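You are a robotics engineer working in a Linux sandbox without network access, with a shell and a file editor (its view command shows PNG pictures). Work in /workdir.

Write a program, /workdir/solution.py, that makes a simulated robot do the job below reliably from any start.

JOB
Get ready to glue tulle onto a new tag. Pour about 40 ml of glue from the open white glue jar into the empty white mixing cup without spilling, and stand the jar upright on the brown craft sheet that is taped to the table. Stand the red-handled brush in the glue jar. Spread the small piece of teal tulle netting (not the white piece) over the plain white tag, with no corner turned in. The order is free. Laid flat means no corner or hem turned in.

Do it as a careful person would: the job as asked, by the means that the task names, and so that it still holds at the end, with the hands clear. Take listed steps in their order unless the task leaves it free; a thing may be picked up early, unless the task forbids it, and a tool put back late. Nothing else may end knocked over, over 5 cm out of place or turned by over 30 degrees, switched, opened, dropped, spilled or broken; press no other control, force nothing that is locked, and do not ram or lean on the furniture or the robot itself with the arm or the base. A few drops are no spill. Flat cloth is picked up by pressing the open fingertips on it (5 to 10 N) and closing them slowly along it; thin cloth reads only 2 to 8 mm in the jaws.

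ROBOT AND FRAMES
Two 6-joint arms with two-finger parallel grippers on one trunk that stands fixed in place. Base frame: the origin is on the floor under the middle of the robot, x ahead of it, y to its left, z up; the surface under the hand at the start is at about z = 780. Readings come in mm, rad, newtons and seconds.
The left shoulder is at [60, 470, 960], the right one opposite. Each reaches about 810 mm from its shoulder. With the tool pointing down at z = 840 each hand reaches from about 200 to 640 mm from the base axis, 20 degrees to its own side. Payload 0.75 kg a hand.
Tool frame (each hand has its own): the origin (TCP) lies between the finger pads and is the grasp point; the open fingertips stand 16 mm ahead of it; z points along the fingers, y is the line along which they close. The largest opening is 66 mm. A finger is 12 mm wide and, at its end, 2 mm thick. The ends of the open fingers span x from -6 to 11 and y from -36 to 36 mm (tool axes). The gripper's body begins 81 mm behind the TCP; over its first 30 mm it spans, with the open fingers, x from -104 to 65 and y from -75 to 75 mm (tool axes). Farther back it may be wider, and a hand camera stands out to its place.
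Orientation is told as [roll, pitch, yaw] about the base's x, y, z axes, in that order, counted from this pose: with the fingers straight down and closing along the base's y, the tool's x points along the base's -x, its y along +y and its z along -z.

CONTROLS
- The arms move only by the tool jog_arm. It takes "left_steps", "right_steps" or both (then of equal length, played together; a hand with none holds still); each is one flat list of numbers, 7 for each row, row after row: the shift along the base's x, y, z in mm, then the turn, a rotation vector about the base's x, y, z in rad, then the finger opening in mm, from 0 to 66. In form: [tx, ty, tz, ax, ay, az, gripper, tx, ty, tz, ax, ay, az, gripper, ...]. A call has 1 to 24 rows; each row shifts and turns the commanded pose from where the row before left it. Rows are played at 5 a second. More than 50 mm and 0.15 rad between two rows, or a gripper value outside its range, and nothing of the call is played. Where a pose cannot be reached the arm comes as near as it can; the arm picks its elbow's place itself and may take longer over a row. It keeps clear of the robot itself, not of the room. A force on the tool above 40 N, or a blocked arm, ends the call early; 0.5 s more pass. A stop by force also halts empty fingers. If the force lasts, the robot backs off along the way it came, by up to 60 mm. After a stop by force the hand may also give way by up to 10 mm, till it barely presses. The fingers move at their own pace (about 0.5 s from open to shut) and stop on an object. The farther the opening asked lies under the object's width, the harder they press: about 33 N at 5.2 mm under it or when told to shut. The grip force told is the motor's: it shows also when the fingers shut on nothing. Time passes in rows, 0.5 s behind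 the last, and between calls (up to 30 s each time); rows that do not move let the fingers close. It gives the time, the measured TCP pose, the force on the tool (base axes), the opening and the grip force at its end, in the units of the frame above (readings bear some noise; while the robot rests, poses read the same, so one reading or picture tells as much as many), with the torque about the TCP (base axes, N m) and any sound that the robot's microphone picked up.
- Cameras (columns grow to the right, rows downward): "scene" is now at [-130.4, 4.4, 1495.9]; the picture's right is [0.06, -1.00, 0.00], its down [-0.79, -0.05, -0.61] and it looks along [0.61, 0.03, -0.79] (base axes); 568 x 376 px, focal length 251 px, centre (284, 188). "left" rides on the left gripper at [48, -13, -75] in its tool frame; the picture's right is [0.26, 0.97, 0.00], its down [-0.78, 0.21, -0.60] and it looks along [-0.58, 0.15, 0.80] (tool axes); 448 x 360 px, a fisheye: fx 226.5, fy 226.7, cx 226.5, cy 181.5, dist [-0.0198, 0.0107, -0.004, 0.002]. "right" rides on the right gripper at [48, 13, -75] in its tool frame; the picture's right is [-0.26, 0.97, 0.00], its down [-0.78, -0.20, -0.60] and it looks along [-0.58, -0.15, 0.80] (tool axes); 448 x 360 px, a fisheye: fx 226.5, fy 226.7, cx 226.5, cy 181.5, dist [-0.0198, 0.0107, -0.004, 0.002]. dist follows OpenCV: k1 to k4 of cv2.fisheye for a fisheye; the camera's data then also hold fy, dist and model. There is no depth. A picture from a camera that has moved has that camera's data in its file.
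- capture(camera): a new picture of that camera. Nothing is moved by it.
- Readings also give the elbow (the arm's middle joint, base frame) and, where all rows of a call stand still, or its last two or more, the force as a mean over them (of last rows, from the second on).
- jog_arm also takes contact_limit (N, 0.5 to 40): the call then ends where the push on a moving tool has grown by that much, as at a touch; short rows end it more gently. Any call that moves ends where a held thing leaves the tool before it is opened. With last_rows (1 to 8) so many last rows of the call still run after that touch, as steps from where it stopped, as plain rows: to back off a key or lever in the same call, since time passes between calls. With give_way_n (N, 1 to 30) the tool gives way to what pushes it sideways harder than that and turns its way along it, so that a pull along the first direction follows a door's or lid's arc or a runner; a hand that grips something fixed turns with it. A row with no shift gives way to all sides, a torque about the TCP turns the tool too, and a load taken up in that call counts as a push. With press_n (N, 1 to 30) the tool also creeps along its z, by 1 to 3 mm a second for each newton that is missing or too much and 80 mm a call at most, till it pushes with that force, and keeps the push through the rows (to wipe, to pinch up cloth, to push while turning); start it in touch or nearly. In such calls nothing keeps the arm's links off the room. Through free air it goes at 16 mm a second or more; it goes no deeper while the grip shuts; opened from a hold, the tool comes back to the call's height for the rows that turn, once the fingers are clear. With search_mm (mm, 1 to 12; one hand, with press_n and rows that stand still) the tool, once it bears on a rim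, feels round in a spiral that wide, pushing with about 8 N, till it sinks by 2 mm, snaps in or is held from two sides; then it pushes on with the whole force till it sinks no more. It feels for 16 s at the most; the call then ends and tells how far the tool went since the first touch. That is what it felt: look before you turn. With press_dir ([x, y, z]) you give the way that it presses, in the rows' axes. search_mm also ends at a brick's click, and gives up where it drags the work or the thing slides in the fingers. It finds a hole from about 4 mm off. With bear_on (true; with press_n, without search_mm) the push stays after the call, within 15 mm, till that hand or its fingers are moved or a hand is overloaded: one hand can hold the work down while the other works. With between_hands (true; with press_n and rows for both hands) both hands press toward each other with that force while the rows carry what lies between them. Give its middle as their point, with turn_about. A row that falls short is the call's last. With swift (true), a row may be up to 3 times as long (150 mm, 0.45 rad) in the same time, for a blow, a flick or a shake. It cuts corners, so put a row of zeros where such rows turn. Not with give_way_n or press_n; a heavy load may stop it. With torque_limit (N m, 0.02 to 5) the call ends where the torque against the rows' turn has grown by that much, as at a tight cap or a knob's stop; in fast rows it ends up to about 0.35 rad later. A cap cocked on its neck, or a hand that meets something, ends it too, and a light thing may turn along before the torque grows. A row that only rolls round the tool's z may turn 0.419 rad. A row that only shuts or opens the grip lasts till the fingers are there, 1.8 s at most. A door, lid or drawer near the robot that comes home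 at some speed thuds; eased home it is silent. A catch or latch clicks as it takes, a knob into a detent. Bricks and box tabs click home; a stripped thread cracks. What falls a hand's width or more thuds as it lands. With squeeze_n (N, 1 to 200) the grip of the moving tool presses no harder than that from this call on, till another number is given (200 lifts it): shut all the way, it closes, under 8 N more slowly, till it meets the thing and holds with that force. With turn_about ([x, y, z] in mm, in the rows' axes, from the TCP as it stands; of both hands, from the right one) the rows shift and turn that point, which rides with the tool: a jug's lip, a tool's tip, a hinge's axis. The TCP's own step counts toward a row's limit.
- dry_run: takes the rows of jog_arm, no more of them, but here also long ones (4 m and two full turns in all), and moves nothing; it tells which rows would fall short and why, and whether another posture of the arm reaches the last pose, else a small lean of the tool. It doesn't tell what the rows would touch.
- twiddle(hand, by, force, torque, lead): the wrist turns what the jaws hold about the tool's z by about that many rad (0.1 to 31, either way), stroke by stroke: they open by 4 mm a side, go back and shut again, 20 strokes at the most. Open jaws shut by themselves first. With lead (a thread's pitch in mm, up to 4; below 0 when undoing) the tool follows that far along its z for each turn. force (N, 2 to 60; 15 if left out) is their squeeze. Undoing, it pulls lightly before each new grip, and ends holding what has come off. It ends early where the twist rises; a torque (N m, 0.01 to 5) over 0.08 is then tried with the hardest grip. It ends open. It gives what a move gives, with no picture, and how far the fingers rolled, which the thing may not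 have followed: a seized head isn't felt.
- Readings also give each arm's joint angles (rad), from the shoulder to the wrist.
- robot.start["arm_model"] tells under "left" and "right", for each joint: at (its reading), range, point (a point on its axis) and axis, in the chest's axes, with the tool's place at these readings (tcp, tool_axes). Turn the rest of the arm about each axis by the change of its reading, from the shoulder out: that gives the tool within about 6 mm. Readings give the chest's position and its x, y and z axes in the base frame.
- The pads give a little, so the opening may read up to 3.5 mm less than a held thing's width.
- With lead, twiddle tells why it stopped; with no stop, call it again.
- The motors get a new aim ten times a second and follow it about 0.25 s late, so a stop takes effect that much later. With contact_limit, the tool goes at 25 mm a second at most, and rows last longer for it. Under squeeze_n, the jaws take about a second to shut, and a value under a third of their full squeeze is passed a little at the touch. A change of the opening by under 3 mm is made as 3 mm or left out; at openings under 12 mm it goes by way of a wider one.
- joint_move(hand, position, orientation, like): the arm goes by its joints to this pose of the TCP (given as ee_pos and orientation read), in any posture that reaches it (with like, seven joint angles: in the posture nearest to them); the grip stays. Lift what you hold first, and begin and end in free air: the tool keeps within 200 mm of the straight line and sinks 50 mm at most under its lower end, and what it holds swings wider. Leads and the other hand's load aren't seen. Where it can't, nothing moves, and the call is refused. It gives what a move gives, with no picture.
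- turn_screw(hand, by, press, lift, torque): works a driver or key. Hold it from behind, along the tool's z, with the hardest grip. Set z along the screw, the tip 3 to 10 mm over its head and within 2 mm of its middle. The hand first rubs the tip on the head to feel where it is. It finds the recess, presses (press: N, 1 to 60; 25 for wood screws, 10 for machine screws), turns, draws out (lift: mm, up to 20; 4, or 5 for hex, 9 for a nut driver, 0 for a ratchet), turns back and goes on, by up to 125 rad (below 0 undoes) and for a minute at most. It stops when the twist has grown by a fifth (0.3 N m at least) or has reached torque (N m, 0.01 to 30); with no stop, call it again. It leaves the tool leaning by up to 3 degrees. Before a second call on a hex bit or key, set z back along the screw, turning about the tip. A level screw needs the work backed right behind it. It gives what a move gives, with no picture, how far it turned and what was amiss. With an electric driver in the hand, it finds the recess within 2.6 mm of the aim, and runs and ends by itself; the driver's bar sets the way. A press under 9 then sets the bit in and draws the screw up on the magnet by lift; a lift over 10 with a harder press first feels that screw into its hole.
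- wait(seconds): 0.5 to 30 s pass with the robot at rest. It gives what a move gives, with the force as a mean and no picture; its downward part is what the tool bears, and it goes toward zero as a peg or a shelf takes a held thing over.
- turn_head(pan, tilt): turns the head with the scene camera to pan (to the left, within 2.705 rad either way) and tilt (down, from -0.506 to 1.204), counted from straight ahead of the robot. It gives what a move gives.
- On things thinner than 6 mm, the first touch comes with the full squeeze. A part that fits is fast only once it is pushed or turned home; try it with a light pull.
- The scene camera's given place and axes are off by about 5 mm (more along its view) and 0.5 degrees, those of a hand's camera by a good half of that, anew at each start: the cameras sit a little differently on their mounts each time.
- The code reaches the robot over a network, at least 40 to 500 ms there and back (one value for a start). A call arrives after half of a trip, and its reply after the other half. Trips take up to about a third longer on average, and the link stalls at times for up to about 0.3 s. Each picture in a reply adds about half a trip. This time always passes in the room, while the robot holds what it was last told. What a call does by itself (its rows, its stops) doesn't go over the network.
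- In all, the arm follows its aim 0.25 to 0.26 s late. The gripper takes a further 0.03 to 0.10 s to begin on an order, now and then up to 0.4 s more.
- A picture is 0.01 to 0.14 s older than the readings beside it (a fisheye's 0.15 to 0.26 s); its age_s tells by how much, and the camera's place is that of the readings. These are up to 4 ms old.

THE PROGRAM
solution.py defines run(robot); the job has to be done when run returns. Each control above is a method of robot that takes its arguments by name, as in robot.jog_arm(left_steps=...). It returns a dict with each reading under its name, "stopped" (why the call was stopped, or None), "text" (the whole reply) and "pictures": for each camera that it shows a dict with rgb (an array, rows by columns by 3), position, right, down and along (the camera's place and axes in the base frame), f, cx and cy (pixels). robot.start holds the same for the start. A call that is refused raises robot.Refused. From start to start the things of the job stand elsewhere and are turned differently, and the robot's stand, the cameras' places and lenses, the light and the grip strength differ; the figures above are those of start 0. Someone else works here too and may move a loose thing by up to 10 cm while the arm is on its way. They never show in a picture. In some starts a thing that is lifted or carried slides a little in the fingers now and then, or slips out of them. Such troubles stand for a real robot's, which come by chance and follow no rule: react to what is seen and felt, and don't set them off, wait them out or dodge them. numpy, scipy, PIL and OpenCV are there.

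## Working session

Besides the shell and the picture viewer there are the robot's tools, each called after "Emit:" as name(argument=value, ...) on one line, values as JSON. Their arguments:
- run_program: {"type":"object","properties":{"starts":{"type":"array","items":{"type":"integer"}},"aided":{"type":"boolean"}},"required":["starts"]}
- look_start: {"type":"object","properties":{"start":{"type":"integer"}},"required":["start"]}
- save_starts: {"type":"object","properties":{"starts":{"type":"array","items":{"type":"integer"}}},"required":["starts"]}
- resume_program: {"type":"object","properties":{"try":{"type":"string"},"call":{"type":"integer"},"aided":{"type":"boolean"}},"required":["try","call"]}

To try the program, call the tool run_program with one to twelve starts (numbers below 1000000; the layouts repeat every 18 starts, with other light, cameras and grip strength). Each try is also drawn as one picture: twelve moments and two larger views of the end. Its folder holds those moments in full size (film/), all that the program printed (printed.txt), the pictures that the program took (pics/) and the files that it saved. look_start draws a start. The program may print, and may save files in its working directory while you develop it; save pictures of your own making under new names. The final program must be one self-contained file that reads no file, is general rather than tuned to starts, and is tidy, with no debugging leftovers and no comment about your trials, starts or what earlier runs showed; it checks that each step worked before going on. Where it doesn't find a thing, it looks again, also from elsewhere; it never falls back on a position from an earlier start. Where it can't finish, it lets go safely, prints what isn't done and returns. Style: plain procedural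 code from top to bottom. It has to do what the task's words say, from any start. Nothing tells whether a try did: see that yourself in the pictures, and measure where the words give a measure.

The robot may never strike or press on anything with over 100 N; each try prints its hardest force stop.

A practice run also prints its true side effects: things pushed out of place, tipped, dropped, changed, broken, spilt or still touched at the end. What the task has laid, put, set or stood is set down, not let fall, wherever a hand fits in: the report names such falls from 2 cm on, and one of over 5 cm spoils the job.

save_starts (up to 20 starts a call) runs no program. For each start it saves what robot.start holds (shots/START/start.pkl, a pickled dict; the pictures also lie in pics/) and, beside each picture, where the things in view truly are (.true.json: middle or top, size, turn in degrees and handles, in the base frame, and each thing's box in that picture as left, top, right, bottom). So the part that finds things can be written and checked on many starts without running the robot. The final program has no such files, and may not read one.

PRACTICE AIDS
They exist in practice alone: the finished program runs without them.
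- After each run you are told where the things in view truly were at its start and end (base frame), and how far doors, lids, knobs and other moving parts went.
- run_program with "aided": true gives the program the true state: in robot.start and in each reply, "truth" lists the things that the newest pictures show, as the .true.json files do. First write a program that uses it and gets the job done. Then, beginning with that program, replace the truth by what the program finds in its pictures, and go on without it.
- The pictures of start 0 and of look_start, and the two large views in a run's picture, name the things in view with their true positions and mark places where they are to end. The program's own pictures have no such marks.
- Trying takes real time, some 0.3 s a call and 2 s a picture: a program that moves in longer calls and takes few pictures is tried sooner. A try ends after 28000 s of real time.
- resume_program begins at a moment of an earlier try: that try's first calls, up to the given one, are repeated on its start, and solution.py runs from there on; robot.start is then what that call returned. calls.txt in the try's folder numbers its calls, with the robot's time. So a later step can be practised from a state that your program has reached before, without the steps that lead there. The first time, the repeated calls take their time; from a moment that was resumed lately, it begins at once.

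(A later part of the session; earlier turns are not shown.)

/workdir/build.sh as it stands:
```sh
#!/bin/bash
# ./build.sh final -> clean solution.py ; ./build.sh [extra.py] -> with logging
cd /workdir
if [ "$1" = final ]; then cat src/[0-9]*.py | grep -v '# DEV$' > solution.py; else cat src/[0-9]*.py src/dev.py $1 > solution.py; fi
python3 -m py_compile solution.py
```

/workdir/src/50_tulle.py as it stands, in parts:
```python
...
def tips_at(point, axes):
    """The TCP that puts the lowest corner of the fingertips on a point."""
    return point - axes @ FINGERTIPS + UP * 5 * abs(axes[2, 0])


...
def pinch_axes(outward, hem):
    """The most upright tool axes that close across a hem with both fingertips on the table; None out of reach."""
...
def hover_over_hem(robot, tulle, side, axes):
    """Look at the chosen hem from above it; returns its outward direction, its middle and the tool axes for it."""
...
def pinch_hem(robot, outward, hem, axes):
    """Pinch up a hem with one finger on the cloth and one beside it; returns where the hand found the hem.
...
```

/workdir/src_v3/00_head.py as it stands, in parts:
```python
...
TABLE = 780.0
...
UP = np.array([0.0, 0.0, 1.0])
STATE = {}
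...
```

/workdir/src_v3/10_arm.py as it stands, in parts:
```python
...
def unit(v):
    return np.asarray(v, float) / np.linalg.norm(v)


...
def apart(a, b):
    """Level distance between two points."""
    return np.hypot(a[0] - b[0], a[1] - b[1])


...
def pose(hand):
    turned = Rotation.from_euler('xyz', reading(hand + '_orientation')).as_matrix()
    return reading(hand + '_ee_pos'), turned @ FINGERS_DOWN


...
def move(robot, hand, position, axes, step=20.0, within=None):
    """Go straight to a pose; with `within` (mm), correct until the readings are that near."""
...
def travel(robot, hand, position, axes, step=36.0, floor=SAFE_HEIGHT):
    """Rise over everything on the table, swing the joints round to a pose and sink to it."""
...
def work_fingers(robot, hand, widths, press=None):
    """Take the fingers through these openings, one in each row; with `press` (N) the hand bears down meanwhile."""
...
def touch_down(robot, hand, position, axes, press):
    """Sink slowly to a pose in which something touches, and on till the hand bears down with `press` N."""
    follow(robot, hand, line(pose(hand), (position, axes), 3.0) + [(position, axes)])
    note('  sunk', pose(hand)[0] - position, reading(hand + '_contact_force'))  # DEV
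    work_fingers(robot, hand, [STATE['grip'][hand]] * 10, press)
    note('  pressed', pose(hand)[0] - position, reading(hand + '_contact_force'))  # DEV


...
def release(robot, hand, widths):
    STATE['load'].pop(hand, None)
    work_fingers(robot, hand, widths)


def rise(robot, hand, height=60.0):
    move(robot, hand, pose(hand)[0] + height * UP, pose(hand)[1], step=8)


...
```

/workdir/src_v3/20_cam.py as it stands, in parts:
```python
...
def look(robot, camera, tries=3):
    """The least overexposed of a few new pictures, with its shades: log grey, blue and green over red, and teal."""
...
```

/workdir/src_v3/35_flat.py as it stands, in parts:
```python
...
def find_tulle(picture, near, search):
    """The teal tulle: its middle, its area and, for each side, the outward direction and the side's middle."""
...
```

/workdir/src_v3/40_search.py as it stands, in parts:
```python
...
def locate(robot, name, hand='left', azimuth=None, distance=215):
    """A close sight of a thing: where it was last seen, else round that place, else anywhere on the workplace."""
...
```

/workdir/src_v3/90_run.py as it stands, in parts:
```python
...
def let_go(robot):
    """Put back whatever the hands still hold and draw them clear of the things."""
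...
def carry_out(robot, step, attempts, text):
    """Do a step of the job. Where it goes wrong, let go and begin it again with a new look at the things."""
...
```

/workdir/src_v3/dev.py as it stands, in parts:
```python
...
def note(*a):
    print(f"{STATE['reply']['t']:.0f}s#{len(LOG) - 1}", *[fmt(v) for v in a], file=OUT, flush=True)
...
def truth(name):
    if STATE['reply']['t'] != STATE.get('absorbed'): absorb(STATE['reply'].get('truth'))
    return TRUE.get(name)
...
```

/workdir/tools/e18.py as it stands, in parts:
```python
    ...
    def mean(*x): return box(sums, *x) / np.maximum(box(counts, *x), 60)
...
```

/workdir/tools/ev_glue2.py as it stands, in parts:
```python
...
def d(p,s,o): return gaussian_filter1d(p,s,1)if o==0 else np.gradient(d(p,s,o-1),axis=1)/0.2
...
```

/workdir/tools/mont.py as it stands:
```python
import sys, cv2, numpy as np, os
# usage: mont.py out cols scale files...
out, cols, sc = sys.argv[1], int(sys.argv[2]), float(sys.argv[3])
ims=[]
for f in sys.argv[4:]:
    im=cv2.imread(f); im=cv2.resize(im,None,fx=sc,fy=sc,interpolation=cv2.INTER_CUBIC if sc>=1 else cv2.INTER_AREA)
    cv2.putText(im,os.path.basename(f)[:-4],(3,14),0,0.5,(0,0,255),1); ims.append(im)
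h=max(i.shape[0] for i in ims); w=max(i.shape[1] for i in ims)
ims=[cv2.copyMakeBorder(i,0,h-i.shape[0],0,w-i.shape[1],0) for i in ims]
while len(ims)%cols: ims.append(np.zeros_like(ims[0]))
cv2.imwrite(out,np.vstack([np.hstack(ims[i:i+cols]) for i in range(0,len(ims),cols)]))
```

```bash
cd /workdir; python3 tools/lasttulle.py 037_start2032,342,116 037_start2033,488,69 037_start2029,343,151; for s in 2029 2032 2030; do echo == $s; cat runs/037_start$s/calls.txt | awk '{printf "%s:%s%s ", $1,int($2),($4=="capture"?"c":"")}' | cut -c1-2200; echo; done; ls runs/037_start2029
```

```text
== 2029
1:1 2:4 3:5c 4:5c 5:7 6:7c 7:8c 8:8c 9:11 10:11c 11:11c 12:14 13:14c 14:14c 15:15c 16:17 17:18c 18:18c 19:18c 20:20 21:21c 22:21c 23:21c 24:29 25:30c 26:30c 27:30c 28:33 29:33c 30:34c 31:34c 32:39 33:39c 34:39c 35:39c 36:42 37:42 38:43c 39:43c 40:43c 41:46 42:49 43:49c 44:52 45:54 46:55 47:56 48:56 49:57 50:60 51:63 52:63c 53:63c 54:63c 55:67 56:68 57:69 58:72 59:75 60:75c 61:75c 62:78 63:80 64:81 65:82 66:84 67:87 68:87c 69:91 70:93 71:96 72:98 73:101 74:102 75:104 76:105 77:108 78:110 79:115 80:115c 81:115c 82:115c 83:117 84:119 85:125 86:126 87:126c 88:132 89:132c 90:132c 91:132c 92:136 93:136c 94:139 95:139c 96:139c 97:140c 98:146 99:146c 100:146c 101:146c 102:148 103:149c 104:149c 105:149c 106:151 107:151c 108:151c 109:152c 110:153 111:155 112:159 113:160 114:161c 115:161c 116:164 117:164c 118:164c 119:167 120:167c 121:167c 122:171 123:174 124:174c 125:174c 126:175c 127:175c 128:176c 129:176c 130:180 131:183 132:183c 133:184c 134:184c 135:184c 136:185c 137:185c 138:190 139:193 140:193c 141:194c 142:194c 143:194c 144:195c 145:195c 146:200 147:204 148:204c 149:204c 150:204c 151:205c 152:205c 153:210 154:214 155:214c 156:214c 157:215c 158:215c 159:215c 160:216c 161:219 162:225 163:227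 164:227c 165:229 166:231 167:233 168:234 169:237 170:237c 171:243 172:246 173:246c 174:252 175:252c 176:253 177:253c 178:254 179:255 180:258 181:260 182:264 183:266 184:271 185:275 186:278 187:279 188:284 189:286 190:286c 191:287 192:289 193:291 194:297 195:298 196:304 197:309 198:312 199:315 200:318 201:319 202:321 203:323 204:329 205:329c 206:334 207:334c 208:336 209:336c 210:337 211:338 212:341 213:343 214:347 215:349 216:355 217:358 218:361 219:362 220:368 221:369 222:369c 223:372 224:372c 225:373 226:374 227:375 228:376 229:377c 230:379 231:379c 232:383 233:384 234:386 235:388 236:390 237:393 238:394 239:396 240:396c 241:402 242:403 243:408 

== 2032
1:1 2:3 3:4c 4:4c 5:7 6:7c 7:10 8:10c 9:13 10:13c 11:16 12:16c 13:18 14:19c 15:27 16:28c 17:30 18:31c 19:36 20:36c 21:39 22:40 23:41 24:42 25:43 26:43c 27:46 28:49 29:49c 30:52 31:54 32:55 33:58 34:61 35:61c 36:64 37:66 38:67 39:70 40:73 41:73c 42:76 43:78 44:79 45:80 46:81 47:84 48:87 49:87c 50:90 51:92 52:94 53:100 54:102 55:102c 56:105 57:105c 58:109 59:109c 60:112 61:113 62:114 63:114c 64:117 65:120 66:120c 67:123 68:125 69:126 70:129 71:132 72:132c 73:135 74:137 75:140 76:143 77:144 78:146 79:147 80:149 81:152 82:157 83:158 84:159c 85:160 86:163 87:168 88:170 89:170c 90:175 91:175c 92:177 93:178c 94:181 95:181c 96:183 97:184c 98:190 99:190c 100:193 101:193 102:194c 103:196 104:196c 105:198 106:200 107:206 108:207 109:207c 110:210 111:210c 112:213 113:213c 114:219 115:219c 116:220c 117:222 118:222c 119:224 120:225c 121:225c 122:226 123:227 124:228 125:231 126:236 127:237 128:238c 129:240 130:241 131:244 132:248 133:248c 134:252 135:252c 136:254 137:254c 138:255c 139:261 140:262 141:262c 142:264 143:265c 144:267 145:267c 146:268 147:269 148:271 149:277 150:278 151:279c 152:281 153:282c 154:285 155:285c 156:289 157:292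 158:292c 159:292c 160:293c 161:297 162:300 163:301c 164:301c 165:302c 166:307 167:310 168:310c 169:311c 170:311c 171:312c 172:317 173:321 174:321c 175:321c 176:322c 177:327 178:331 179:331c 180:332c 181:332c 182:338 183:342 184:342c 185:343c 186:343c 187:347 188:353 189:354 190:354c 191:357 192:360 193:361 194:363 195:365 196:365c 197:371 198:375 199:376c 200:381 201:381c 202:382 203:383c 204:384 205:386 206:389 207:393 208:395 209:400 210:404 211:407 212:408 213:414 214:415 215:415c 216:418 217:418c 218:420 219:421 220:422 221:423 222:423 223:425 224:425c 225:428 226:428c 227:433 228:434 229:435 230:437 231:439 232:441 233:444 234:446 235:447c 236:452 237:454 238:458 

== 2030
1:1 2:3 3:4c 4:4c 5:6 6:6c 7:7c 8:10 9:10c 10:10c 11:13 12:13c 13:13c 14:16 15:16c 16:18 17:19c 18:28 19:29c 20:32 21:32c 22:36 23:41 24:41c 25:43 26:43c 27:45 28:46 29:48 30:51 31:53 32:55 33:61 34:62 35:65 36:65c 37:70 38:70c 39:72 40:73 41:74 42:75 43:75c 44:76c 45:76c 46:77 47:78 48:78c 49:81 50:84 51:84c 52:87 53:89 54:90 55:91 56:93 57:96 58:96c 59:100 60:102 61:103 62:104 63:106 64:109 65:109c 66:113 67:115 68:117 69:121 70:121c 71:124 72:125c 73:125c 74:130 75:130c 76:132 77:133 78:134 79:135 80:136 81:136c 82:139 83:142 84:142c 85:146 86:147 87:148 88:149 89:152 90:155 91:155c 92:158 93:160 94:163 95:166 96:169 97:170 98:172 99:173 100:175 101:178 102:183 103:183c 104:185 105:187 106:192 107:193 108:194c 109:199 110:199c 111:200c 112:200c 113:204 114:204c 115:204c 116:207 117:207c 118:213 119:213c 120:215 121:216c 122:217 123:218c 124:219 125:220 126:221 127:223 128:228 129:230 130:230c 131:233 132:233c 133:233c 134:236 135:236c 136:237c 137:240 138:243 139:243c 140:244c 141:244c 142:249 143:252 144:252c 145:252c 146:253c 147:253c 148:254c 149:258 150:262 151:262c 152:262c 153:263c 154:263c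 155:268 156:272 157:272c 158:272c 159:273c 160:273c 161:278 162:282 163:282c 164:282c 165:283c 166:283c 167:284c 168:287 169:293 170:295 171:295c 172:298 173:300 174:302 175:303 176:306 177:306c 178:306c 179:311 180:312c 181:312c 182:317 183:317c 184:319 185:320 186:320c 187:321 188:322 189:323 190:326 191:328 192:332 193:334 194:339 195:343 196:345 197:346 198:352 199:353 200:353c 201:356 202:356c 203:357 204:358 205:359 206:359c 207:362 208:362c 209:366 210:367 211:369 212:372 213:374 214:376 215:378 216:378c 217:384 218:386 219:390 

calls.txt
film
film.png
pics
printed.txt
solution.py
```

View /workdir/view/a.png

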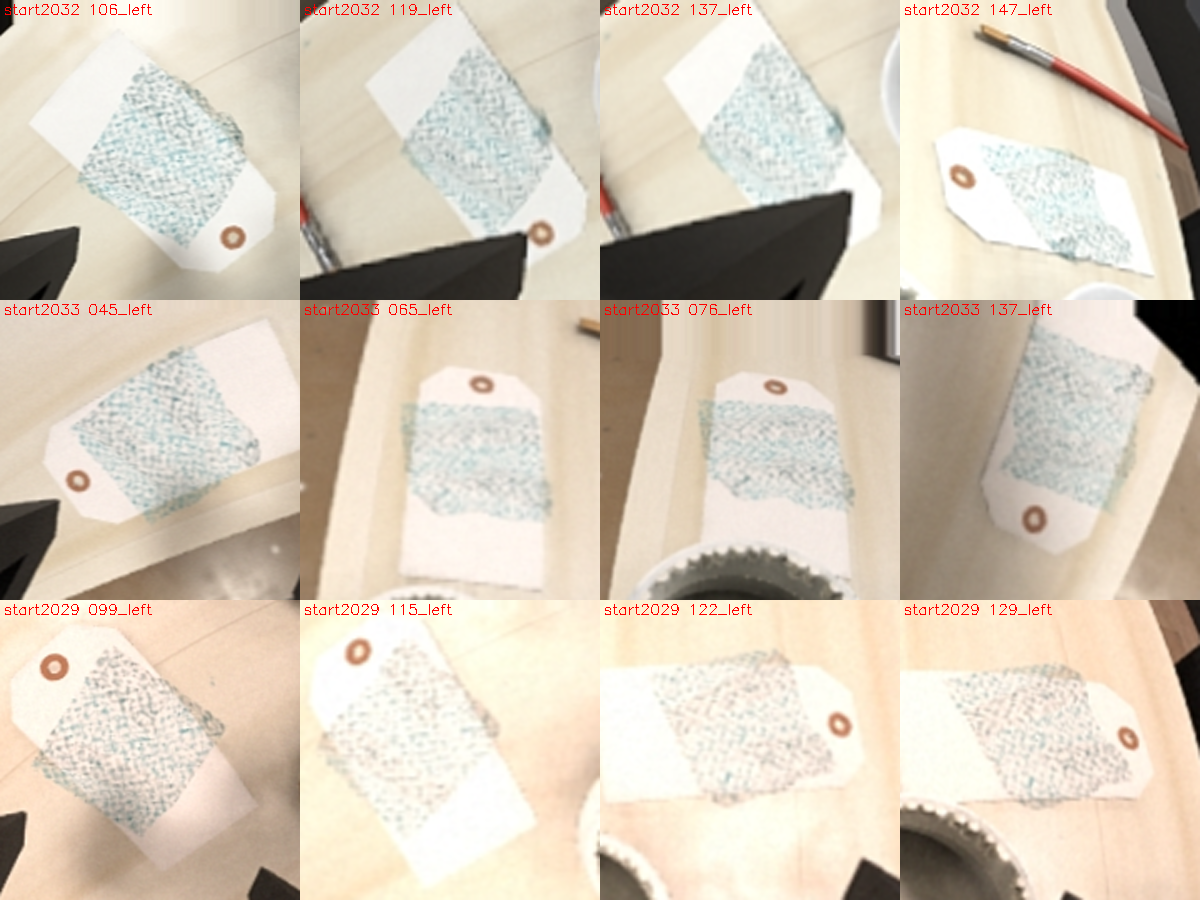

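View /workdir/runs/037_start2029/film.png

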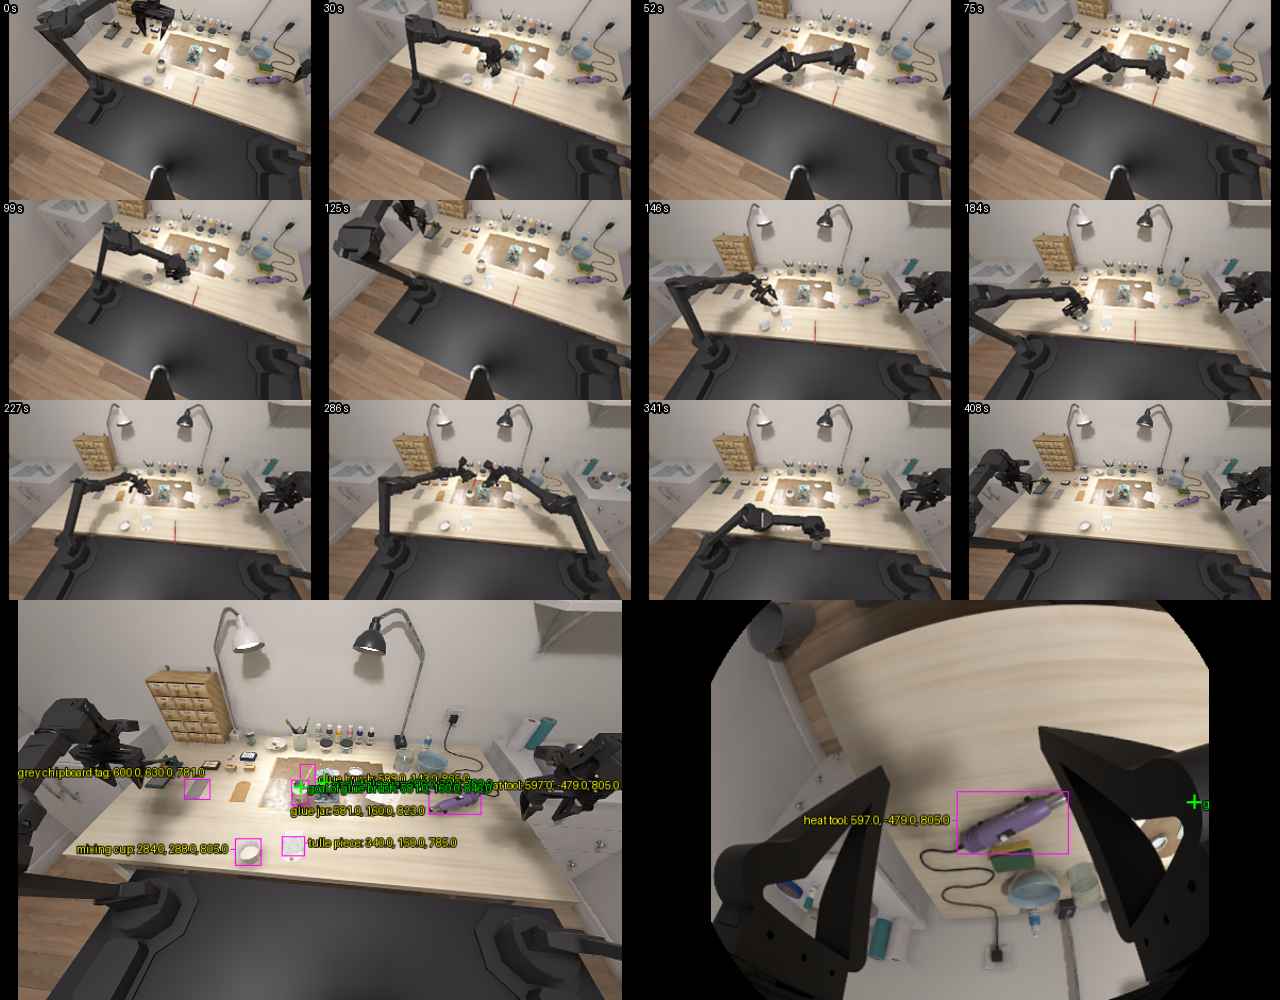

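```bash
cd /workdir; cat src/dev.py; cat tools/e25.py; cat tools/tul.py; ls runs/037_start2029/pics/*.png | xargs -n1 basename | tail -22 | tr '\n' ' '; ls runs/037_start2029/film; sed -n 184,200p runs/037_start2029/calls.txt
```

```text
import pickle, sys
LOG = []
np.set_printoptions(precision=1, suppress=True, linewidth=250)
D = np.radians
OUT = open('dev.txt', 'w'); TRUE = {}
def fmt(v):
    if isinstance(v, (float, np.floating)): return f'{v:.2f}' if abs(v) < 3 else f'{v:.1f}'
    if isinstance(v, np.ndarray): return '[' + ' '.join(fmt(float(x)) for x in v.ravel()) + ']'
    if isinstance(v, (tuple, list)): return '(' + ', '.join(fmt(x) for x in v) + ')'
    return str(v)
def absorb(things):
    for t in things or []:
        if t['name'] == 'tulle piece' and max(np.ptp(np.array(t['own_corners'])[:, :2], axis=0)) > 112 and t['centre'][0] > 560: continue
        if 'centre' in t or t['name'] == 'craft sheet': TRUE[t['name']] = t
def note(*a):
    print(f"{STATE['reply']['t']:.0f}s#{len(LOG) - 1}", *[fmt(v) for v in a], file=OUT, flush=True)
plain_look, plain_run = look, run
def look(robot, camera, tries=3):
    class Tap:
        def capture(s, camera): s.r = robot.capture(camera=camera); return s.r
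    tap = Tap(); pic = plain_look(tap, camera, tries); f = sys._getframe(1); names = []
    while f and len(names) < 3: names.append(f.f_code.co_name); f = f.f_back
    LOG.append(dict(tag='<'.join(names), camera=camera, pic={k: v for k, v in pic.items() if k != 'shades'}, reply={k: v for k, v in STATE['reply'].items() if k not in ('pictures', 'text', 'arm_model')}, truth=tap.r.get('truth'), state={k: STATE.get(k) for k in ('mouth', 'rim', 'tilt')}))
    absorb(tap.r.get('truth')); STATE['absorbed'] = STATE['reply']['t']
    return pic
def truth(name):
    if STATE['reply']['t'] != STATE.get('absorbed'): absorb(STATE['reply'].get('truth'))
    return TRUE.get(name)
NAMES = {'jar': 'glue jar', 'cup': 'mixing cup', 'tag': 'white chipboard tag', 'tulle': 'tulle piece', 'brush': 'glue brush', 'bare spot': 'craft sheet'}
def compare(name, found):
    t = truth(NAMES[name])
    return '' if not t or not found else 'err' + fmt((found['at'] - (t.get('centre') or t['top']))[:2])
def tuls():
    t = truth('tulle piece'); return t and f"T{fmt(np.array(t['centre']))} cz {[int(c[2]) - 780 for c in t['own_corners']]} top {t['top_z'] - 780} open {t['lies_open']}"
def true_offset():
    t, g = truth('tulle piece'), truth('white chipboard tag')
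    return t and g and 'off' + fmt(rz(-D(g['yaw'] + 90))[:2] @ (np.array(t['centre']) - g['centre']))
def true_jar():
    t = truth('glue jar'); return t and f"J{fmt(np.array(t['centre']))} tilt {t['tilt']}"
def true_brush():
    t = truth('glue brush'); return t and f"B{fmt(np.array(t['centre']))} tilt {t['tilt']} z {t['foot_top_z']}"
def true_miss():
    b, j = truth('glue brush'), truth('glue jar')
    if not b or not j: return ''
    a = bearing('left', np.array(j['centre'])) - D(30); tilt = D(min(b['tilt'], 180 - b['tilt'])); c = np.array(b['centre'])
    return 'miss' + fmt((rz(-a) @ (c - j['centre']))[:2] - [(c[2] - 865) * np.tan(tilt), 0])
def SKIP(step): return False
def run(robot):
    absorb(robot.start.get('truth'))
    try:
        plain_run(robot)
    except Exception as e:
        import traceback; traceback.print_exc(file=OUT); print('EXC', repr(e))
    finally:
        OUT.flush(); pickle.dump(LOG, open('log.pkl', 'wb'))
def SKIP(step): return step in (pour_and_set_down, stand_brush, clear_hands)
import sys, glob, re
for d in sorted(sum([glob.glob(f'/workdir/runs/{r}_start*') for r in sys.argv[1:]], [])):
    out = []
    for l in open(d + '/dev.txt'):
        w = l.split()
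        if ' PINCH ' in l: out.append(f'[w{w[2]} in{w[3]} l{w[5]} {w[-1]}]')
        elif ' down ' in l: out.append(w[2] + ' ')
        elif 'TROUBLE' in l and 'missed' not in l: out.append(l.split('TROUBLE')[1].strip()[11:45])
        elif ' OVER ' in l and 'open' in l: last = re.search(r'cz.*', l).group(0)
    print(d[14:].replace('_start', 's'), ''.join(out), last)
178_left.png 179_left.png 182_left.png 183_left.png 184_left.png 186_left.png 187_left.png 188_left.png 193_left.png 199_left.png 203_left.png 205_left.png 207_left.png 223_right.png 240_left.png 242_left.png 244_left.png 259_right.png 261_right.png 266_right.png 268_right.png 278_right.png 00_0s.png
01_30s.png
02_52s.png
03_75s.png
04_99s.png
05_125s.png
06_146s.png
07_184s.png
08_227s.png
09_286s.png
10_341s.png
11_408s.png
184 271.7 s jog_arm
185 275.2 s jog_arm
186 278.1 s jog_arm
187 279.2 s jog_arm
188 284.7 s jog_arm
189 286.0 s jog_arm
190 286.2 s capture
191 287.7 s jog_arm
192 289.6 s jog_arm
193 291.5 s jog_arm
194 297.0 s jog_arm
195 298.5 s jog_arm
196 304.0 s jog_arm
197 309.5 s jog_arm
198 312.2 s jog_arm
199 315.7 s jog_arm
200 318.5 s jog_arm
```

```bash
cd /workdir; R=runs/037_start2029; python3 tools/mont.py view/a.png 3 1.0 $R/film/09_286s.png $R/pics/223_right.png $R/pics/259_right.png $R/pics/261_right.png $R/pics/266_right.png $R/pics/268_right.png; for n in 223 259 261 266 268 278; do python3 -c "
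import json,numpy as np; d=json.load(open('$R/pics/${n}_right.json')); print($n, np.round(d['position']), np.round(d['along'],2))"; done; grep -l "force" runs/0[23]*/dev.txt | head; cat src/40_search.py | grep -v '# DEV$'
```

```text
223 [ 494.  -45. 1025.] [ 0.55  0.82 -0.16]
259 [ 492.  -46. 1025.] [ 0.55  0.82 -0.16]
261 [ 406.   36. 1022.] [ 0.89  0.44 -0.15]
266 [ 406.   35. 1025.] [ 0.89  0.43 -0.16]
268 [ 491.  -47. 1052.] [ 0.55  0.83 -0.12]
278 [ 451.   -2. 1031.] [ 0.74  0.66 -0.15]
runs/020_start1/dev.txt
runs/020_start3/dev.txt
runs/020_start4/dev.txt
runs/021_start13/dev.txt
runs/021_start7/dev.txt
runs/022_start17/dev.txt
runs/023_start17/dev.txt
runs/027_start72/dev.txt
runs/028_start103/dev.txt
runs/028_start91/dev.txt
# ---------------------------------------------------------------- looking for things

FINDERS = {'jar': find_jar, 'cup': find_cup, 'tag': find_tag, 'tulle': find_tulle, 'brush': find_brush,
           'bare spot': find_bare_spot}
SURVEY = [np.array([x, y, TABLE])
          for x, y in ((360, 400), (470, 380), (470, 170), (350, 150), (410, -100), (300, -100))]
SWEEP = [np.array([x, y, TABLE]) for x, y in product((330, 490), (480, 330, 180, 30, -120))]


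def sighting(hand, target, distance, axes, aside=12.0):
    """The pose with these axes in which the camera sees a target `aside` degrees off the fingers' line."""
    return target - distance * (axes @ ry(-np.radians(aside)))[:, 2] - axes @ CAMERA_PLACE[hand], axes


def look_at(robot, hand, target, distance, azimuth=None):
    """A picture of a place from above, leaning no more than reach needs."""
    outward = bearing(hand, target)
    upright = attitude(outward if azimuth is None else azimuth, 0)
    leans = np.radians(np.arange(0, 55, 3))
    views = [sighting(hand, target, distance, tipped(outward, lean) @ upright) for lean in leans]
    view = next((view for view in views if in_reach(hand, *view, 585)), views[-1])
    travel(robot, hand, *pulled_in(hand, *view), floor=min(SAFE_HEIGHT, max(view[0][2], 900.0)))
    return look(robot, hand)


def notice(name, picture, near, search):
    """Look for a thing in a picture and keep what is found."""
    found = FINDERS[name](picture, near, search)
    if found:
        STATE['seen'][name] = found
    return found


def survey(robot):
    """Look over the whole workplace and keep the clearest sight of each thing."""
    pictures, shifts = [], []
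    for place in SURVEY:
        pictures.append(look_at(robot, 'left', place, 330, 0.5 * bearing('left', place)))
        shifts.append(fit_mount(pictures[-1]))
    STATE['mount']['left'] = np.median([shift for shift, _ in sorted(shifts, key=lambda shift: -shift[1])[:3]], 0)
    for name in ('jar', 'cup', 'tag', 'tulle', 'brush'):
        finds = [found for picture, place in zip(pictures, SURVEY) if (found := FINDERS[name](picture, place, 230))]
        if finds:
            STATE['seen'][name] = max(finds, key=lambda found: found['score'])


def locate(robot, name, hand='left', azimuth=None, distance=215):
    """A close sight of a thing: where it was last seen, else round that place, else anywhere on the workplace."""
    last = STATE['seen'][name]['at'] if name in STATE['seen'] else SURVEY[0]
    places = [(last, distance)] + [(last + 70 * heading(a), 300) for a in np.radians([180, 0, 90, 270])]
    places += [(place, 260) for place in sorted(SWEEP, key=lambda place: apart(place, last))]
    for place, far in places:
        found = notice(name, look_at(robot, hand, place, far, azimuth), place, 150 if far == distance else 190)
        if found and (far > distance or apart(found['at'], place) > 45):
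            found = notice(name, look_at(robot, hand, found['at'], distance, azimuth), found['at'], 60)
        if found:
            return found
    raise Unfinished(f'the {name} was not found')


def locate_sheet(robot):
    """Find the craft sheet with the head's camera, both arms out of its view."""
    for hand in SHOULDER:
        park(robot, hand)
    for pan, tilt in product((0.1, 0.3, -0.1), (0.8, 0.65)):
        STATE['reply'] = robot.turn_head(pan=pan, tilt=tilt)
        middle = find_sheet(look(robot, 'scene'))
        if middle is not None:
            STATE['sheet'] = middle
            STATE['seen']['bare spot'] = dict(at=middle - 150 * heading(bearing('left', middle)))
            return
    raise Unfinished('the craft sheet was not found')
```

View /workdir/view/a.png

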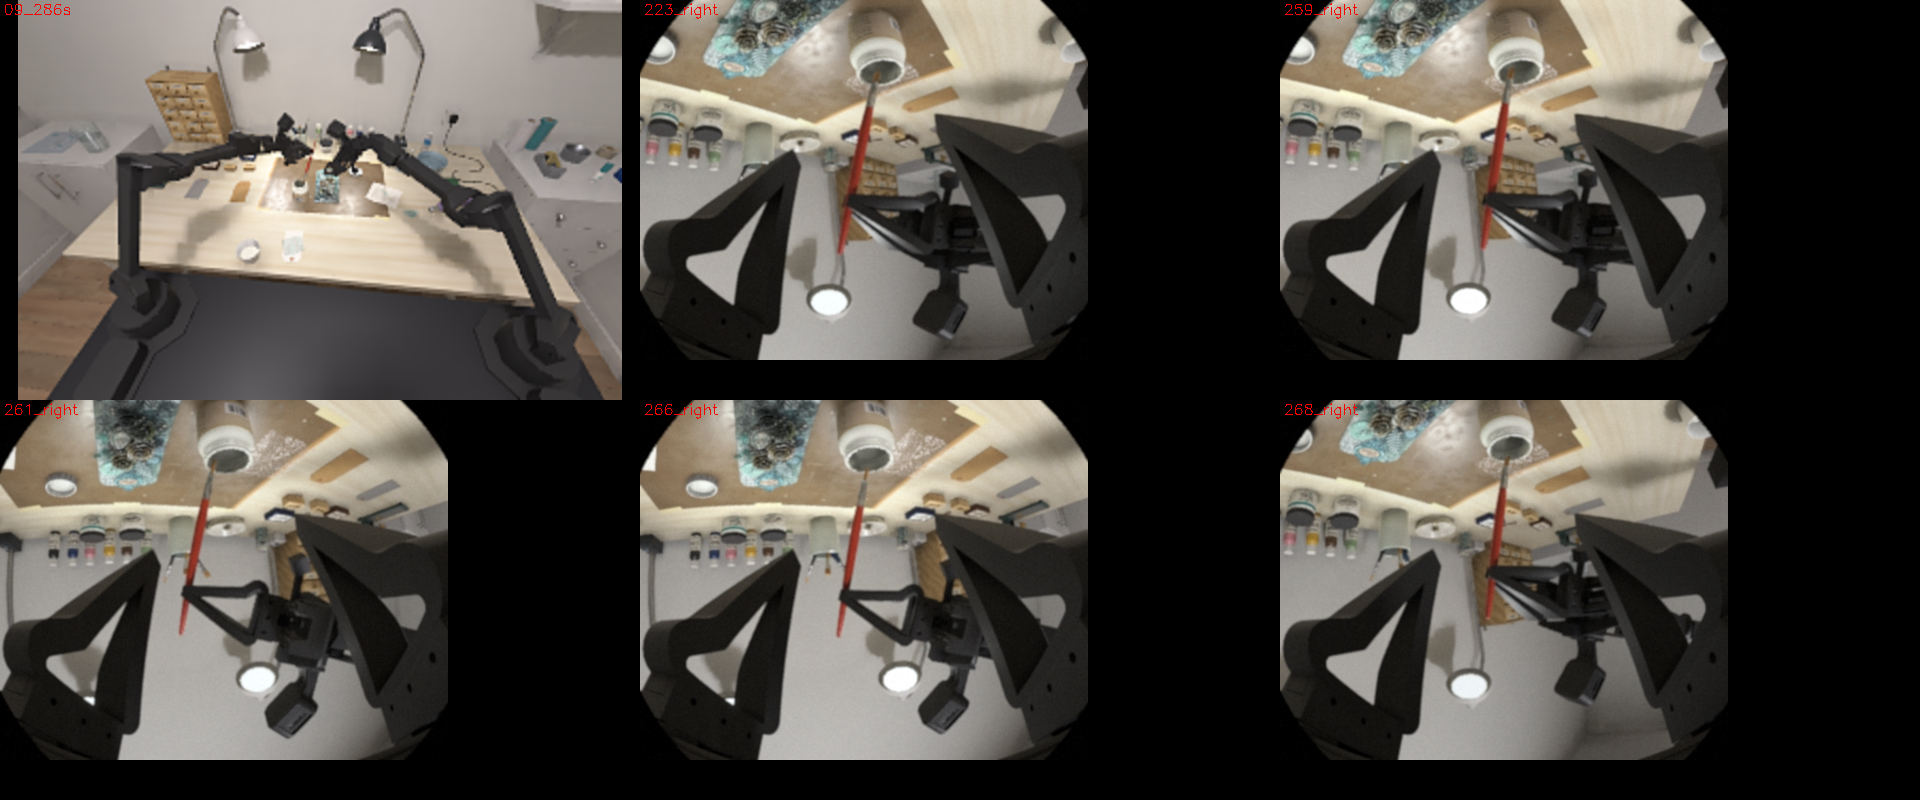

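```bash
cd /workdir; grep -h -i "force\|stopp" runs/02[5-9]*/dev.txt runs/03*/dev.txt | cut -c1-250 | head; grep -n "DEV" src/10_arm.py; ls runs/037_start2032/pics/*.png | xargs -n1 basename | head -32 | tr '\n' ' '; R=runs/037_start2032/pics; python3 - <<'E'
import glob,json,numpy as np,cv2
fs=sorted(glob.glob('/workdir/runs/037_start2032/pics/*_left.png'))[9:21]
ims=[]
for f in fs:
    im=cv2.imread(f)[0:260,40:400]; cv2.putText(im,f[-12:-9],(3,14),0,0.5,(0,0,255),1); ims.append(im)
cv2.imwrite('/workdir/view/a.png',np.vstack([np.hstack(ims[i:i+4]) for i in range(0,12,4)]))
E
```

```text
165s#21 STOPPED left stopped in row 9 (left hand): the held thing left the tool; the commanded pose is now the measured one 0.00
60s#9 STOPPED right stopped in row 10 (right hand): the force on the tool passed its limit at 40 N (the readings are from after the stop); the commanded pose is now the measured one 0.00
275s#41 STOPPED left stopped in row 11 (left hand): the held thing left the tool; the commanded pose is now the measured one 0.00
313s#48 STOPPED left stopped in row 18 (left hand): the held thing left the tool; the commanded pose is now the measured one 0.00
142s#19 STOPPED left stopped in row 16 (left hand): the held thing left the tool; the commanded pose is now the measured one 0.00
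445s#67 STOPPED right stopped in row 6 (right hand): the force on the tool passed its limit at 40 N (the readings are from after the stop); the commanded pose is now the measured one 65.9
495s#93 STOPPED left stopped in row 1 (left hand): the force on the tool passed its limit at 40 N (the readings are from after the stop); the commanded pose is now the measured one 8.6
375s#60 STOPPED left stopped in row 7 (left hand): the held thing left the tool; the commanded pose is now the measured one 0.00
408s#66 STOPPED left stopped in row 8 (left hand): the held thing left the tool; the commanded pose is now the measured one 0.00
535s#92 STOPPED left stopped in row 14 (left hand): the held thing left the tool; the commanded pose is now the measured one 0.00
156:        if STATE['reply']['stopped']: note('STOPPED', hand, STATE['reply']['stopped'], opening(hand))  # DEV
225:    if STATE['reply']['stopped']: note('STOPPED fingers', STATE['reply']['stopped'])  # DEV
234:    note('  sunk', pose(hand)[0] - position, reading(hand + '_contact_force'))  # DEV
236:    note('  pressed', pose(hand)[0] - position, reading(hand + '_contact_force'))  # DEV
000_left.png 000_right.png 000_scene.png 003_left.png 004_left.png 007_left.png 009_left.png 012_left.png 014_left.png 017_left.png 020_left.png 022_left.png 025_left.png 032_left.png 036_left.png 044_left.png 052_left.png 062_left.png 070_left.png 072_left.png 075_left.png 079_left.png 083_left.png 091_left.png 106_left.png 112_scene.png 114_left.png 116_left.png 119_left.png 121_left.png 123_left.png 127_left.png xargs: basename: terminated by signal 13
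```

View /workdir/view/a.png

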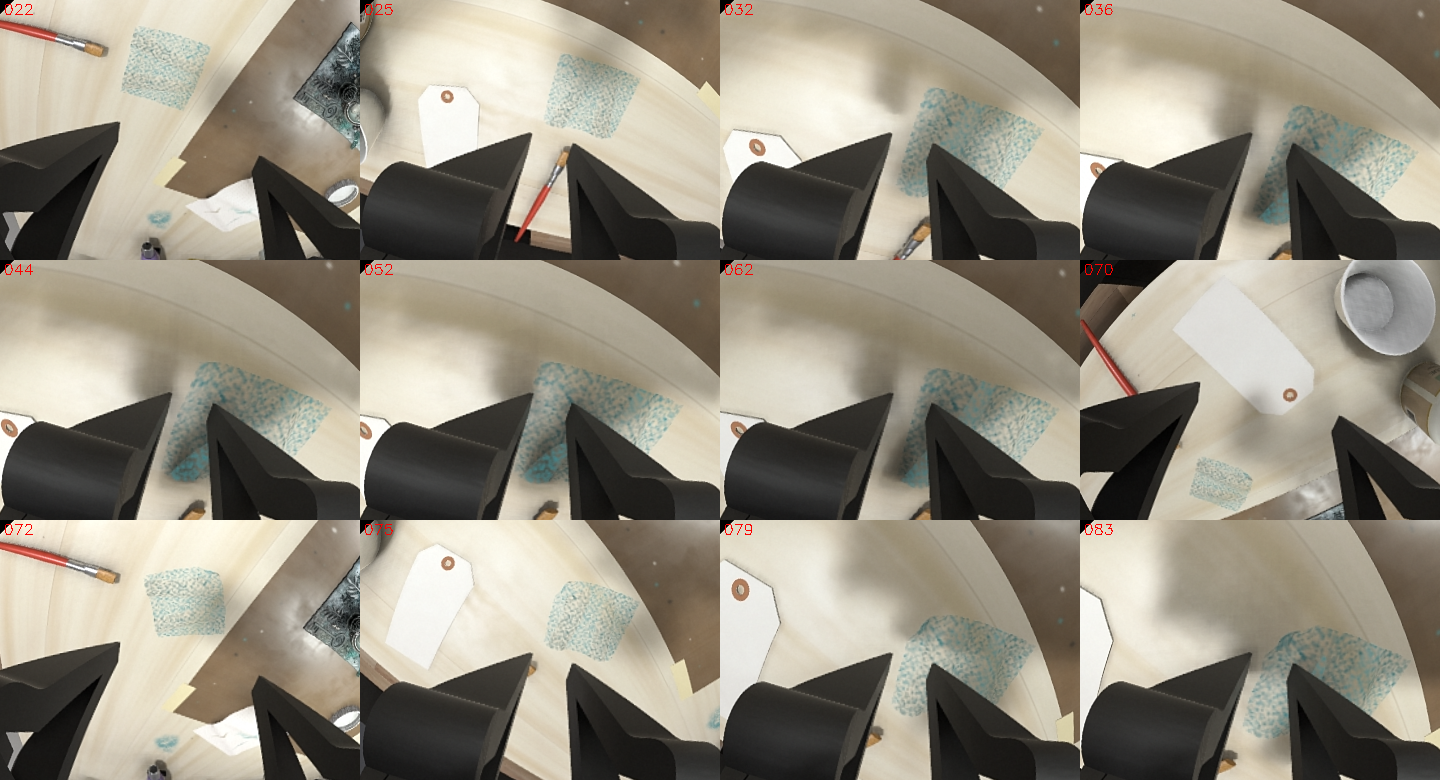

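```bash
cd /workdir; cat > tools/pinchstat.py <<'E'
import sys, glob, re, pickle, numpy as np
from scipy.spatial.transform import Rotation
rows = []
for d in sorted(sum([glob.glob(f'/workdir/runs/{r}_start*') for r in sys.argv[1:]], [])):
    try: L = pickle.load(open(d + '/log.pkl', 'rb'))
    except Exception: continue
    lines = open(d + '/dev.txt').read().splitlines()
    for i, l in enumerate(lines):
        if ' PINCH ' not in l: continue
        k = int(re.search(r'#(\d+)', l).group(1)); e = L[k]
        ts = [t for t in e['truth'] or [] if t['name'] == 'tulle piece' and np.ptp(np.array(t['own_corners'])[:, 0]) < 112]
        if not ts: continue
        C = np.array(ts[0]['own_corners'], float); r = e['reply']
        A = Rotation.from_euler('xyz', r['left_orientation']).as_matrix() @ np.diag([-1., 1, -1]); tip = np.array(r['left_ee_pos']) + A @ [4, 0, 16]
        j = np.argmin([np.linalg.norm((C[j] + C[(j + 1) % 4]) / 2 - tip) for j in range(4)])
        a, b = C[j], C[(j + 1) % 4]; u = (b - a)[:2] / np.linalg.norm((b - a)[:2]); m = (a + b) / 2
        along = (tip - m)[:2] @ u; inside = 9 - (tip - m)[:2] @ [u[1], -u[0]]
        skew = np.degrees(np.arcsin(A[:2, 1] @ u)); camside = np.sign(A[:2, 0] @ u)
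        nxt = next((x for x in lines[i + 1:] if ' OVER ' in x and 'open' in x), '')
        res = re.search(r'cz (\[.*?\]).*open (\S+)', nxt); w = l.split()
        at = re.search(r'cz (\[.*?\])', l)
        rows.append((float(res.group(2)) if res else 0, f"{d[14:].replace('_start','s'):11s} e{j} al{along:4.0f} in{inside:4.0f}/{w[3]:>4s} sk{skew*camside:3.0f} c{camside:2.0f} w{w[2]} {at.group(1).replace(' ','') if at else ''} -> {res.group(1).replace(' ','') if res else ''} {res.group(2) if res else ''}"))
for _, r in sorted(rows): print(r)
E
python3 tools/pinchstat.py 027 034 035
```

```text
027s71      e3 al -17 in  14/19.3 sk -4 c 1 w1.50 [11,1,1,10] -> [1,2,3,9] 0.94
027s72      e0 al  24 in  10/11.1 sk  1 c-1 w1.00 [0,16,18,0] -> [2,19,8,5] 0.94
034s103419  e3 al  -4 in  11/16.3 sk -4 c 1 w1.40 [13,0,1,21] -> [14,2,2,17] 0.94
027s74      e3 al   5 in   7/12.2 sk  3 c 1 w1.40 [15,0,1,12] -> [17,3,3,3] 0.96
034s121     e3 al  13 in   7/10.1 sk  8 c 1 w0.90 [10,0,0,5] -> [4,1,2,5] 0.96
035s1025    e3 al -13 in   6/ 8.3 sk -3 c 1 w0.70 [12,1,1,16] -> [6,2,3,11] 0.96
027s72      e0 al  10 in   7/ 8.8 sk -5 c-1 w0.00 [0,1,0,4] -> [0,0,1,3] 0.97
027s75      e3 al  -3 in  11/11.5 sk -1 c 1 w1.20 [9,0,1,7] -> [3,2,3,5] 0.98
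034s118     e3 al  -6 in   9/12.2 sk -1 c 1 w1.40 [12,0,0,7] -> [2,2,3,6] 0.98
034s134     e3 al   0 in   6/ 8.3 sk  2 c 1 w1.50 [5,0,0,16] -> [0,2,0,6] 0.98
034s81205   e3 al  -8 in  11/12.9 sk  0 c 1 w1.10 [12,1,1,13] -> [5,2,3,6] 0.98
034s92348   e3 al   1 in   5/ 7.5 sk  2 c 1 w1.00 [7,0,1,4] -> [1,2,2,7] 0.98
035s1007    e3 al -13 in   4/ 6.9 sk  1 c 1 w0.50 [6,0,1,14] -> [3,2,2,8] 0.98
035s121     e3 al   9 in   5/ 9.5 sk -1 c 1 w0.90 [2,0,0,11] -> [2,1,3,5] 0.98
035s70494   e3 al  -1 in   5/ 9.0 sk -1 c 1 w0.80 [5,0,0,12] -> [2,1,3,8] 0.98
027s70      e3 al  -5 in  16/11.2 sk -3 c-1 w1.40 [10,0,0,7] -> [2,1,2,5] 0.99
027s72      e0 al  12 in   7/ 9.5 sk  3 c-1 w0.30 [0,14,3,3] -> [0,7,2,4] 0.99
027s73      e3 al  -8 in   7/10.2 sk -2 c 1 w1.20 [11,0,0,5] -> [5,2,3,4] 0.99
027s77      e3 al   0 in  12/11.9 sk -0 c 1 w0.80 [11,0,0,17] -> [2,2,3,6] 0.99
027s78      e3 al   0 in   5/ 8.5 sk -2 c 1 w1.20 [6,0,0,14] -> [2,2,3,7] 0.99
027s81      e3 al   0 in   5/ 8.8 sk  1 c 1 w1.10 [7,1,1,8] -> [4,2,3,4] 0.99
027s83      e3 al  -4 in   8/ 8.9 sk -4 c 1 w1.40 [6,1,1,14] -> [3,2,1,10] 0.99
027s84      e3 al   6 in   9/10.6 sk  1 c 1 w1.10 [9,0,1,7] -> [4,2,3,5] 0.99
034s112     e3 al  -2 in  12/12.1 sk -5 c-1 w1.20 [4,1,1,11] -> [2,2,3,8] 0.99
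034s140     e3 al   5 in  12/ 8.9 sk  4 c 1 w1.20 [8,1,1,6] -> [5,1,2,3] 0.99
034s143     e3 al -13 in   7/ 9.9 sk -2 c 1 w0.70 [1,0,0,9] -> [3,2,3,7] 0.99
034s31340   e3 al   3 in   3/ 8.5 sk  4 c 1 w0.70 [15,0,0,21] -> [4,0,3,6] 0.99
034s47109   e3 al  -1 in  10/ 9.2 sk -4 c-1 w1.10 [8,1,1,10] -> [3,2,3,6] 0.99
035s1013    e3 al  -2 in  12/ 9.7 sk -1 c 1 w0.90 [12,0,0,12] -> [4,2,3,10] 0.99
035s1020    e2 al   2 in   8/ 9.8 sk  1 c 1 w0.00 [1,0,1,5] -> [1,0,0,3] 0.99
035s1020    e3 al   4 in   8/10.1 sk  3 c-1 w1.00 [7,0,0,8] -> [2,2,2,5] 0.99
035s1023    e3 al   0 in   8/ 9.1 sk  1 c 1 w1.00 [6,0,1,8] -> [3,2,3,5] 0.99
035s103419  e3 al  -1 in   4/ 6.7 sk  1 c-1 w1.10 [2,1,2,10] -> [7,2,3,6] 0.99
035s112     e3 al   3 in  11/ 9.5 sk  0 c-1 w1.00 [7,0,1,7] -> [1,2,3,6] 0.99
035s81205   e3 al  -3 in   7/ 7.7 sk -3 c 1 w0.90 [8,0,0,7] -> [3,2,3,5] 0.99
027s72      e0 al  12 in  10/11.9 sk  0 c-1 w0.00 [1,0,1,4] -> [1,0,1,3] 1.0
027s87      e3 al  -3 in  10/ 8.9 sk -1 c 1 w1.50 [8,0,1,8] -> [2,1,3,6] 1.0
034s70494   e3 al   0 in   4/ 8.2 sk -2 c 1 w1.30 [6,1,1,7] -> [4,2,2,5] 1.0
034s70494   e3 al   2 in   0/ 3.0 sk -4 c 1 w0.00 [0,1,2,4] -> [0,1,2,3] 1.0
035s1019    e3 al   2 in   8/ 9.7 sk -1 c 1 w1.10 [12,1,1,7] -> [6,2,2,5] 1.0
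035s118     e3 al  -5 in   7/ 9.4 sk  0 c 1 w0.80 [10,0,0,10] -> [3,1,3,5] 1.0
```

```bash
cd /workdir
cat > tools/e26.py <<'E'
VARIANTS = {'X25': (25, True, 26, 16), 'X33': (33, True, 36, 24), 'A35': (35, False, 30, 20), 'A25': (25, False, 30, 21), 'X18': (18, True, 20, 12)}
def corners():
    return np.array(truth('tulle piece')['own_corners'], float)
def worst():
    C = corners(); k = int(C[:, 2].argmax()); return k, C[k, 2] - 780
def brief():
    t = truth('tulle piece'); return f"{[int(c[2]) - 780 for c in t['own_corners']]} {t['lies_open']}".replace(', ', ',')
def ridge(robot, k, name):
    inside, across, wide, narrow = VARIANTS[name]
    C = corners(); flat = C[k - 1] + C[(k + 1) % 4] - C[(k + 2) % 4]
    out = unit((flat - C[(k + 2) % 4]) * [1, 1, 0])
    point = np.r_[(flat - inside * out)[:2], TABLE + 2]
    closing = np.cross(UP, out) if across else out
    axes = pinch_axes(closing, point)
    if axes is None: note('RIDGE out of reach'); return
    STATE['grip']['left'] = float(wide)
    travel(robot, 'left', tips_at(point, axes) - 90 * axes[:, 2], axes, floor=880.0)
    found = find_tulle(look(robot, 'left', 1), C.mean(0), 40)
    err = (found['at'] - truth('tulle piece')['centre']) * [1, 1, 0] if found else STATE.get('err', np.zeros(3))
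    STATE['err'] = err
    before = brief()
    move(robot, 'left', tips_at(point + err + 26 * UP, axes), axes, step=15, within=2)
    touch_down(robot, 'left', tips_at(point + err, axes), axes, 2)
    down = brief(); look(robot, 'left', 1)
    work_fingers(robot, 'left', [wide] * 2 + [(wide + narrow) / 2] * 2 + [narrow] * 3, 3)
    shut = brief(); look(robot, 'left', 1)
    rise(robot, 'left', 50)
    note('RIDGE', name, k, before, '>', down, '>', shut, '=>', brief())
def spoil(robot):
    global PINCH_DEPTHS
    PINCH_DEPTHS = (17.0,) * 5
    STATE['grip']['left'] = 66.0
    tulle = locate(robot, 'tulle', azimuth=np.radians(-80), distance=170)
    C = corners(); mid = (C[0] + C[3]) / 2
    side = min(tulle['sides'], key=lambda s: apart(s[1], mid))
    outward, hem, axes = hover_over_hem(robot, tulle, side, pinch_axes(*side))
    pinch_hem(robot, outward, hem, axes)
    p = pose('left')[0]
    move(robot, 'left', p + 22 * UP - 6 * outward, axes, step=6)
    move(robot, 'left', p + 8 * UP + 2 * outward, axes, step=4)
    release(robot, 'left', [6, 12, 18, 24, 24])
    rise(robot, 'left', 50)
    note('SPOIL', brief())
def plain_run(robot):
    global PINCH_DEPTHS
    STATE.clear()
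    STATE.update(reply=robot.start, grip=dict(left=66.0, right=66.0), lag=dict(left=np.zeros(6), right=np.zeros(6)),
                 load={}, mount={}, seen={}, misses=0, glue=0.0)
    carry_out(robot, survey, 2, 'look')
    PINCH_DEPTHS = (17.0,) * 5
    carry_out(robot, spread_tulle, 3, 'spread')
    note('SPOIL', brief())
    names = list(VARIANTS); n = int(abs(robot.start['left_ee_pos'][0]) * 10) % 5
    while STATE['reply']['t'] < 400:
        try:
            k, z = worst()
            if z < 13:
                spoil(robot)
            else:
                ridge(robot, k, names[n % 5]); n += 1
        except Unfinished as e:
            note('TROUBLE', repr(e)); let_go(robot)
E
./build.sh tools/e26.py
```

```text
(no output)
```

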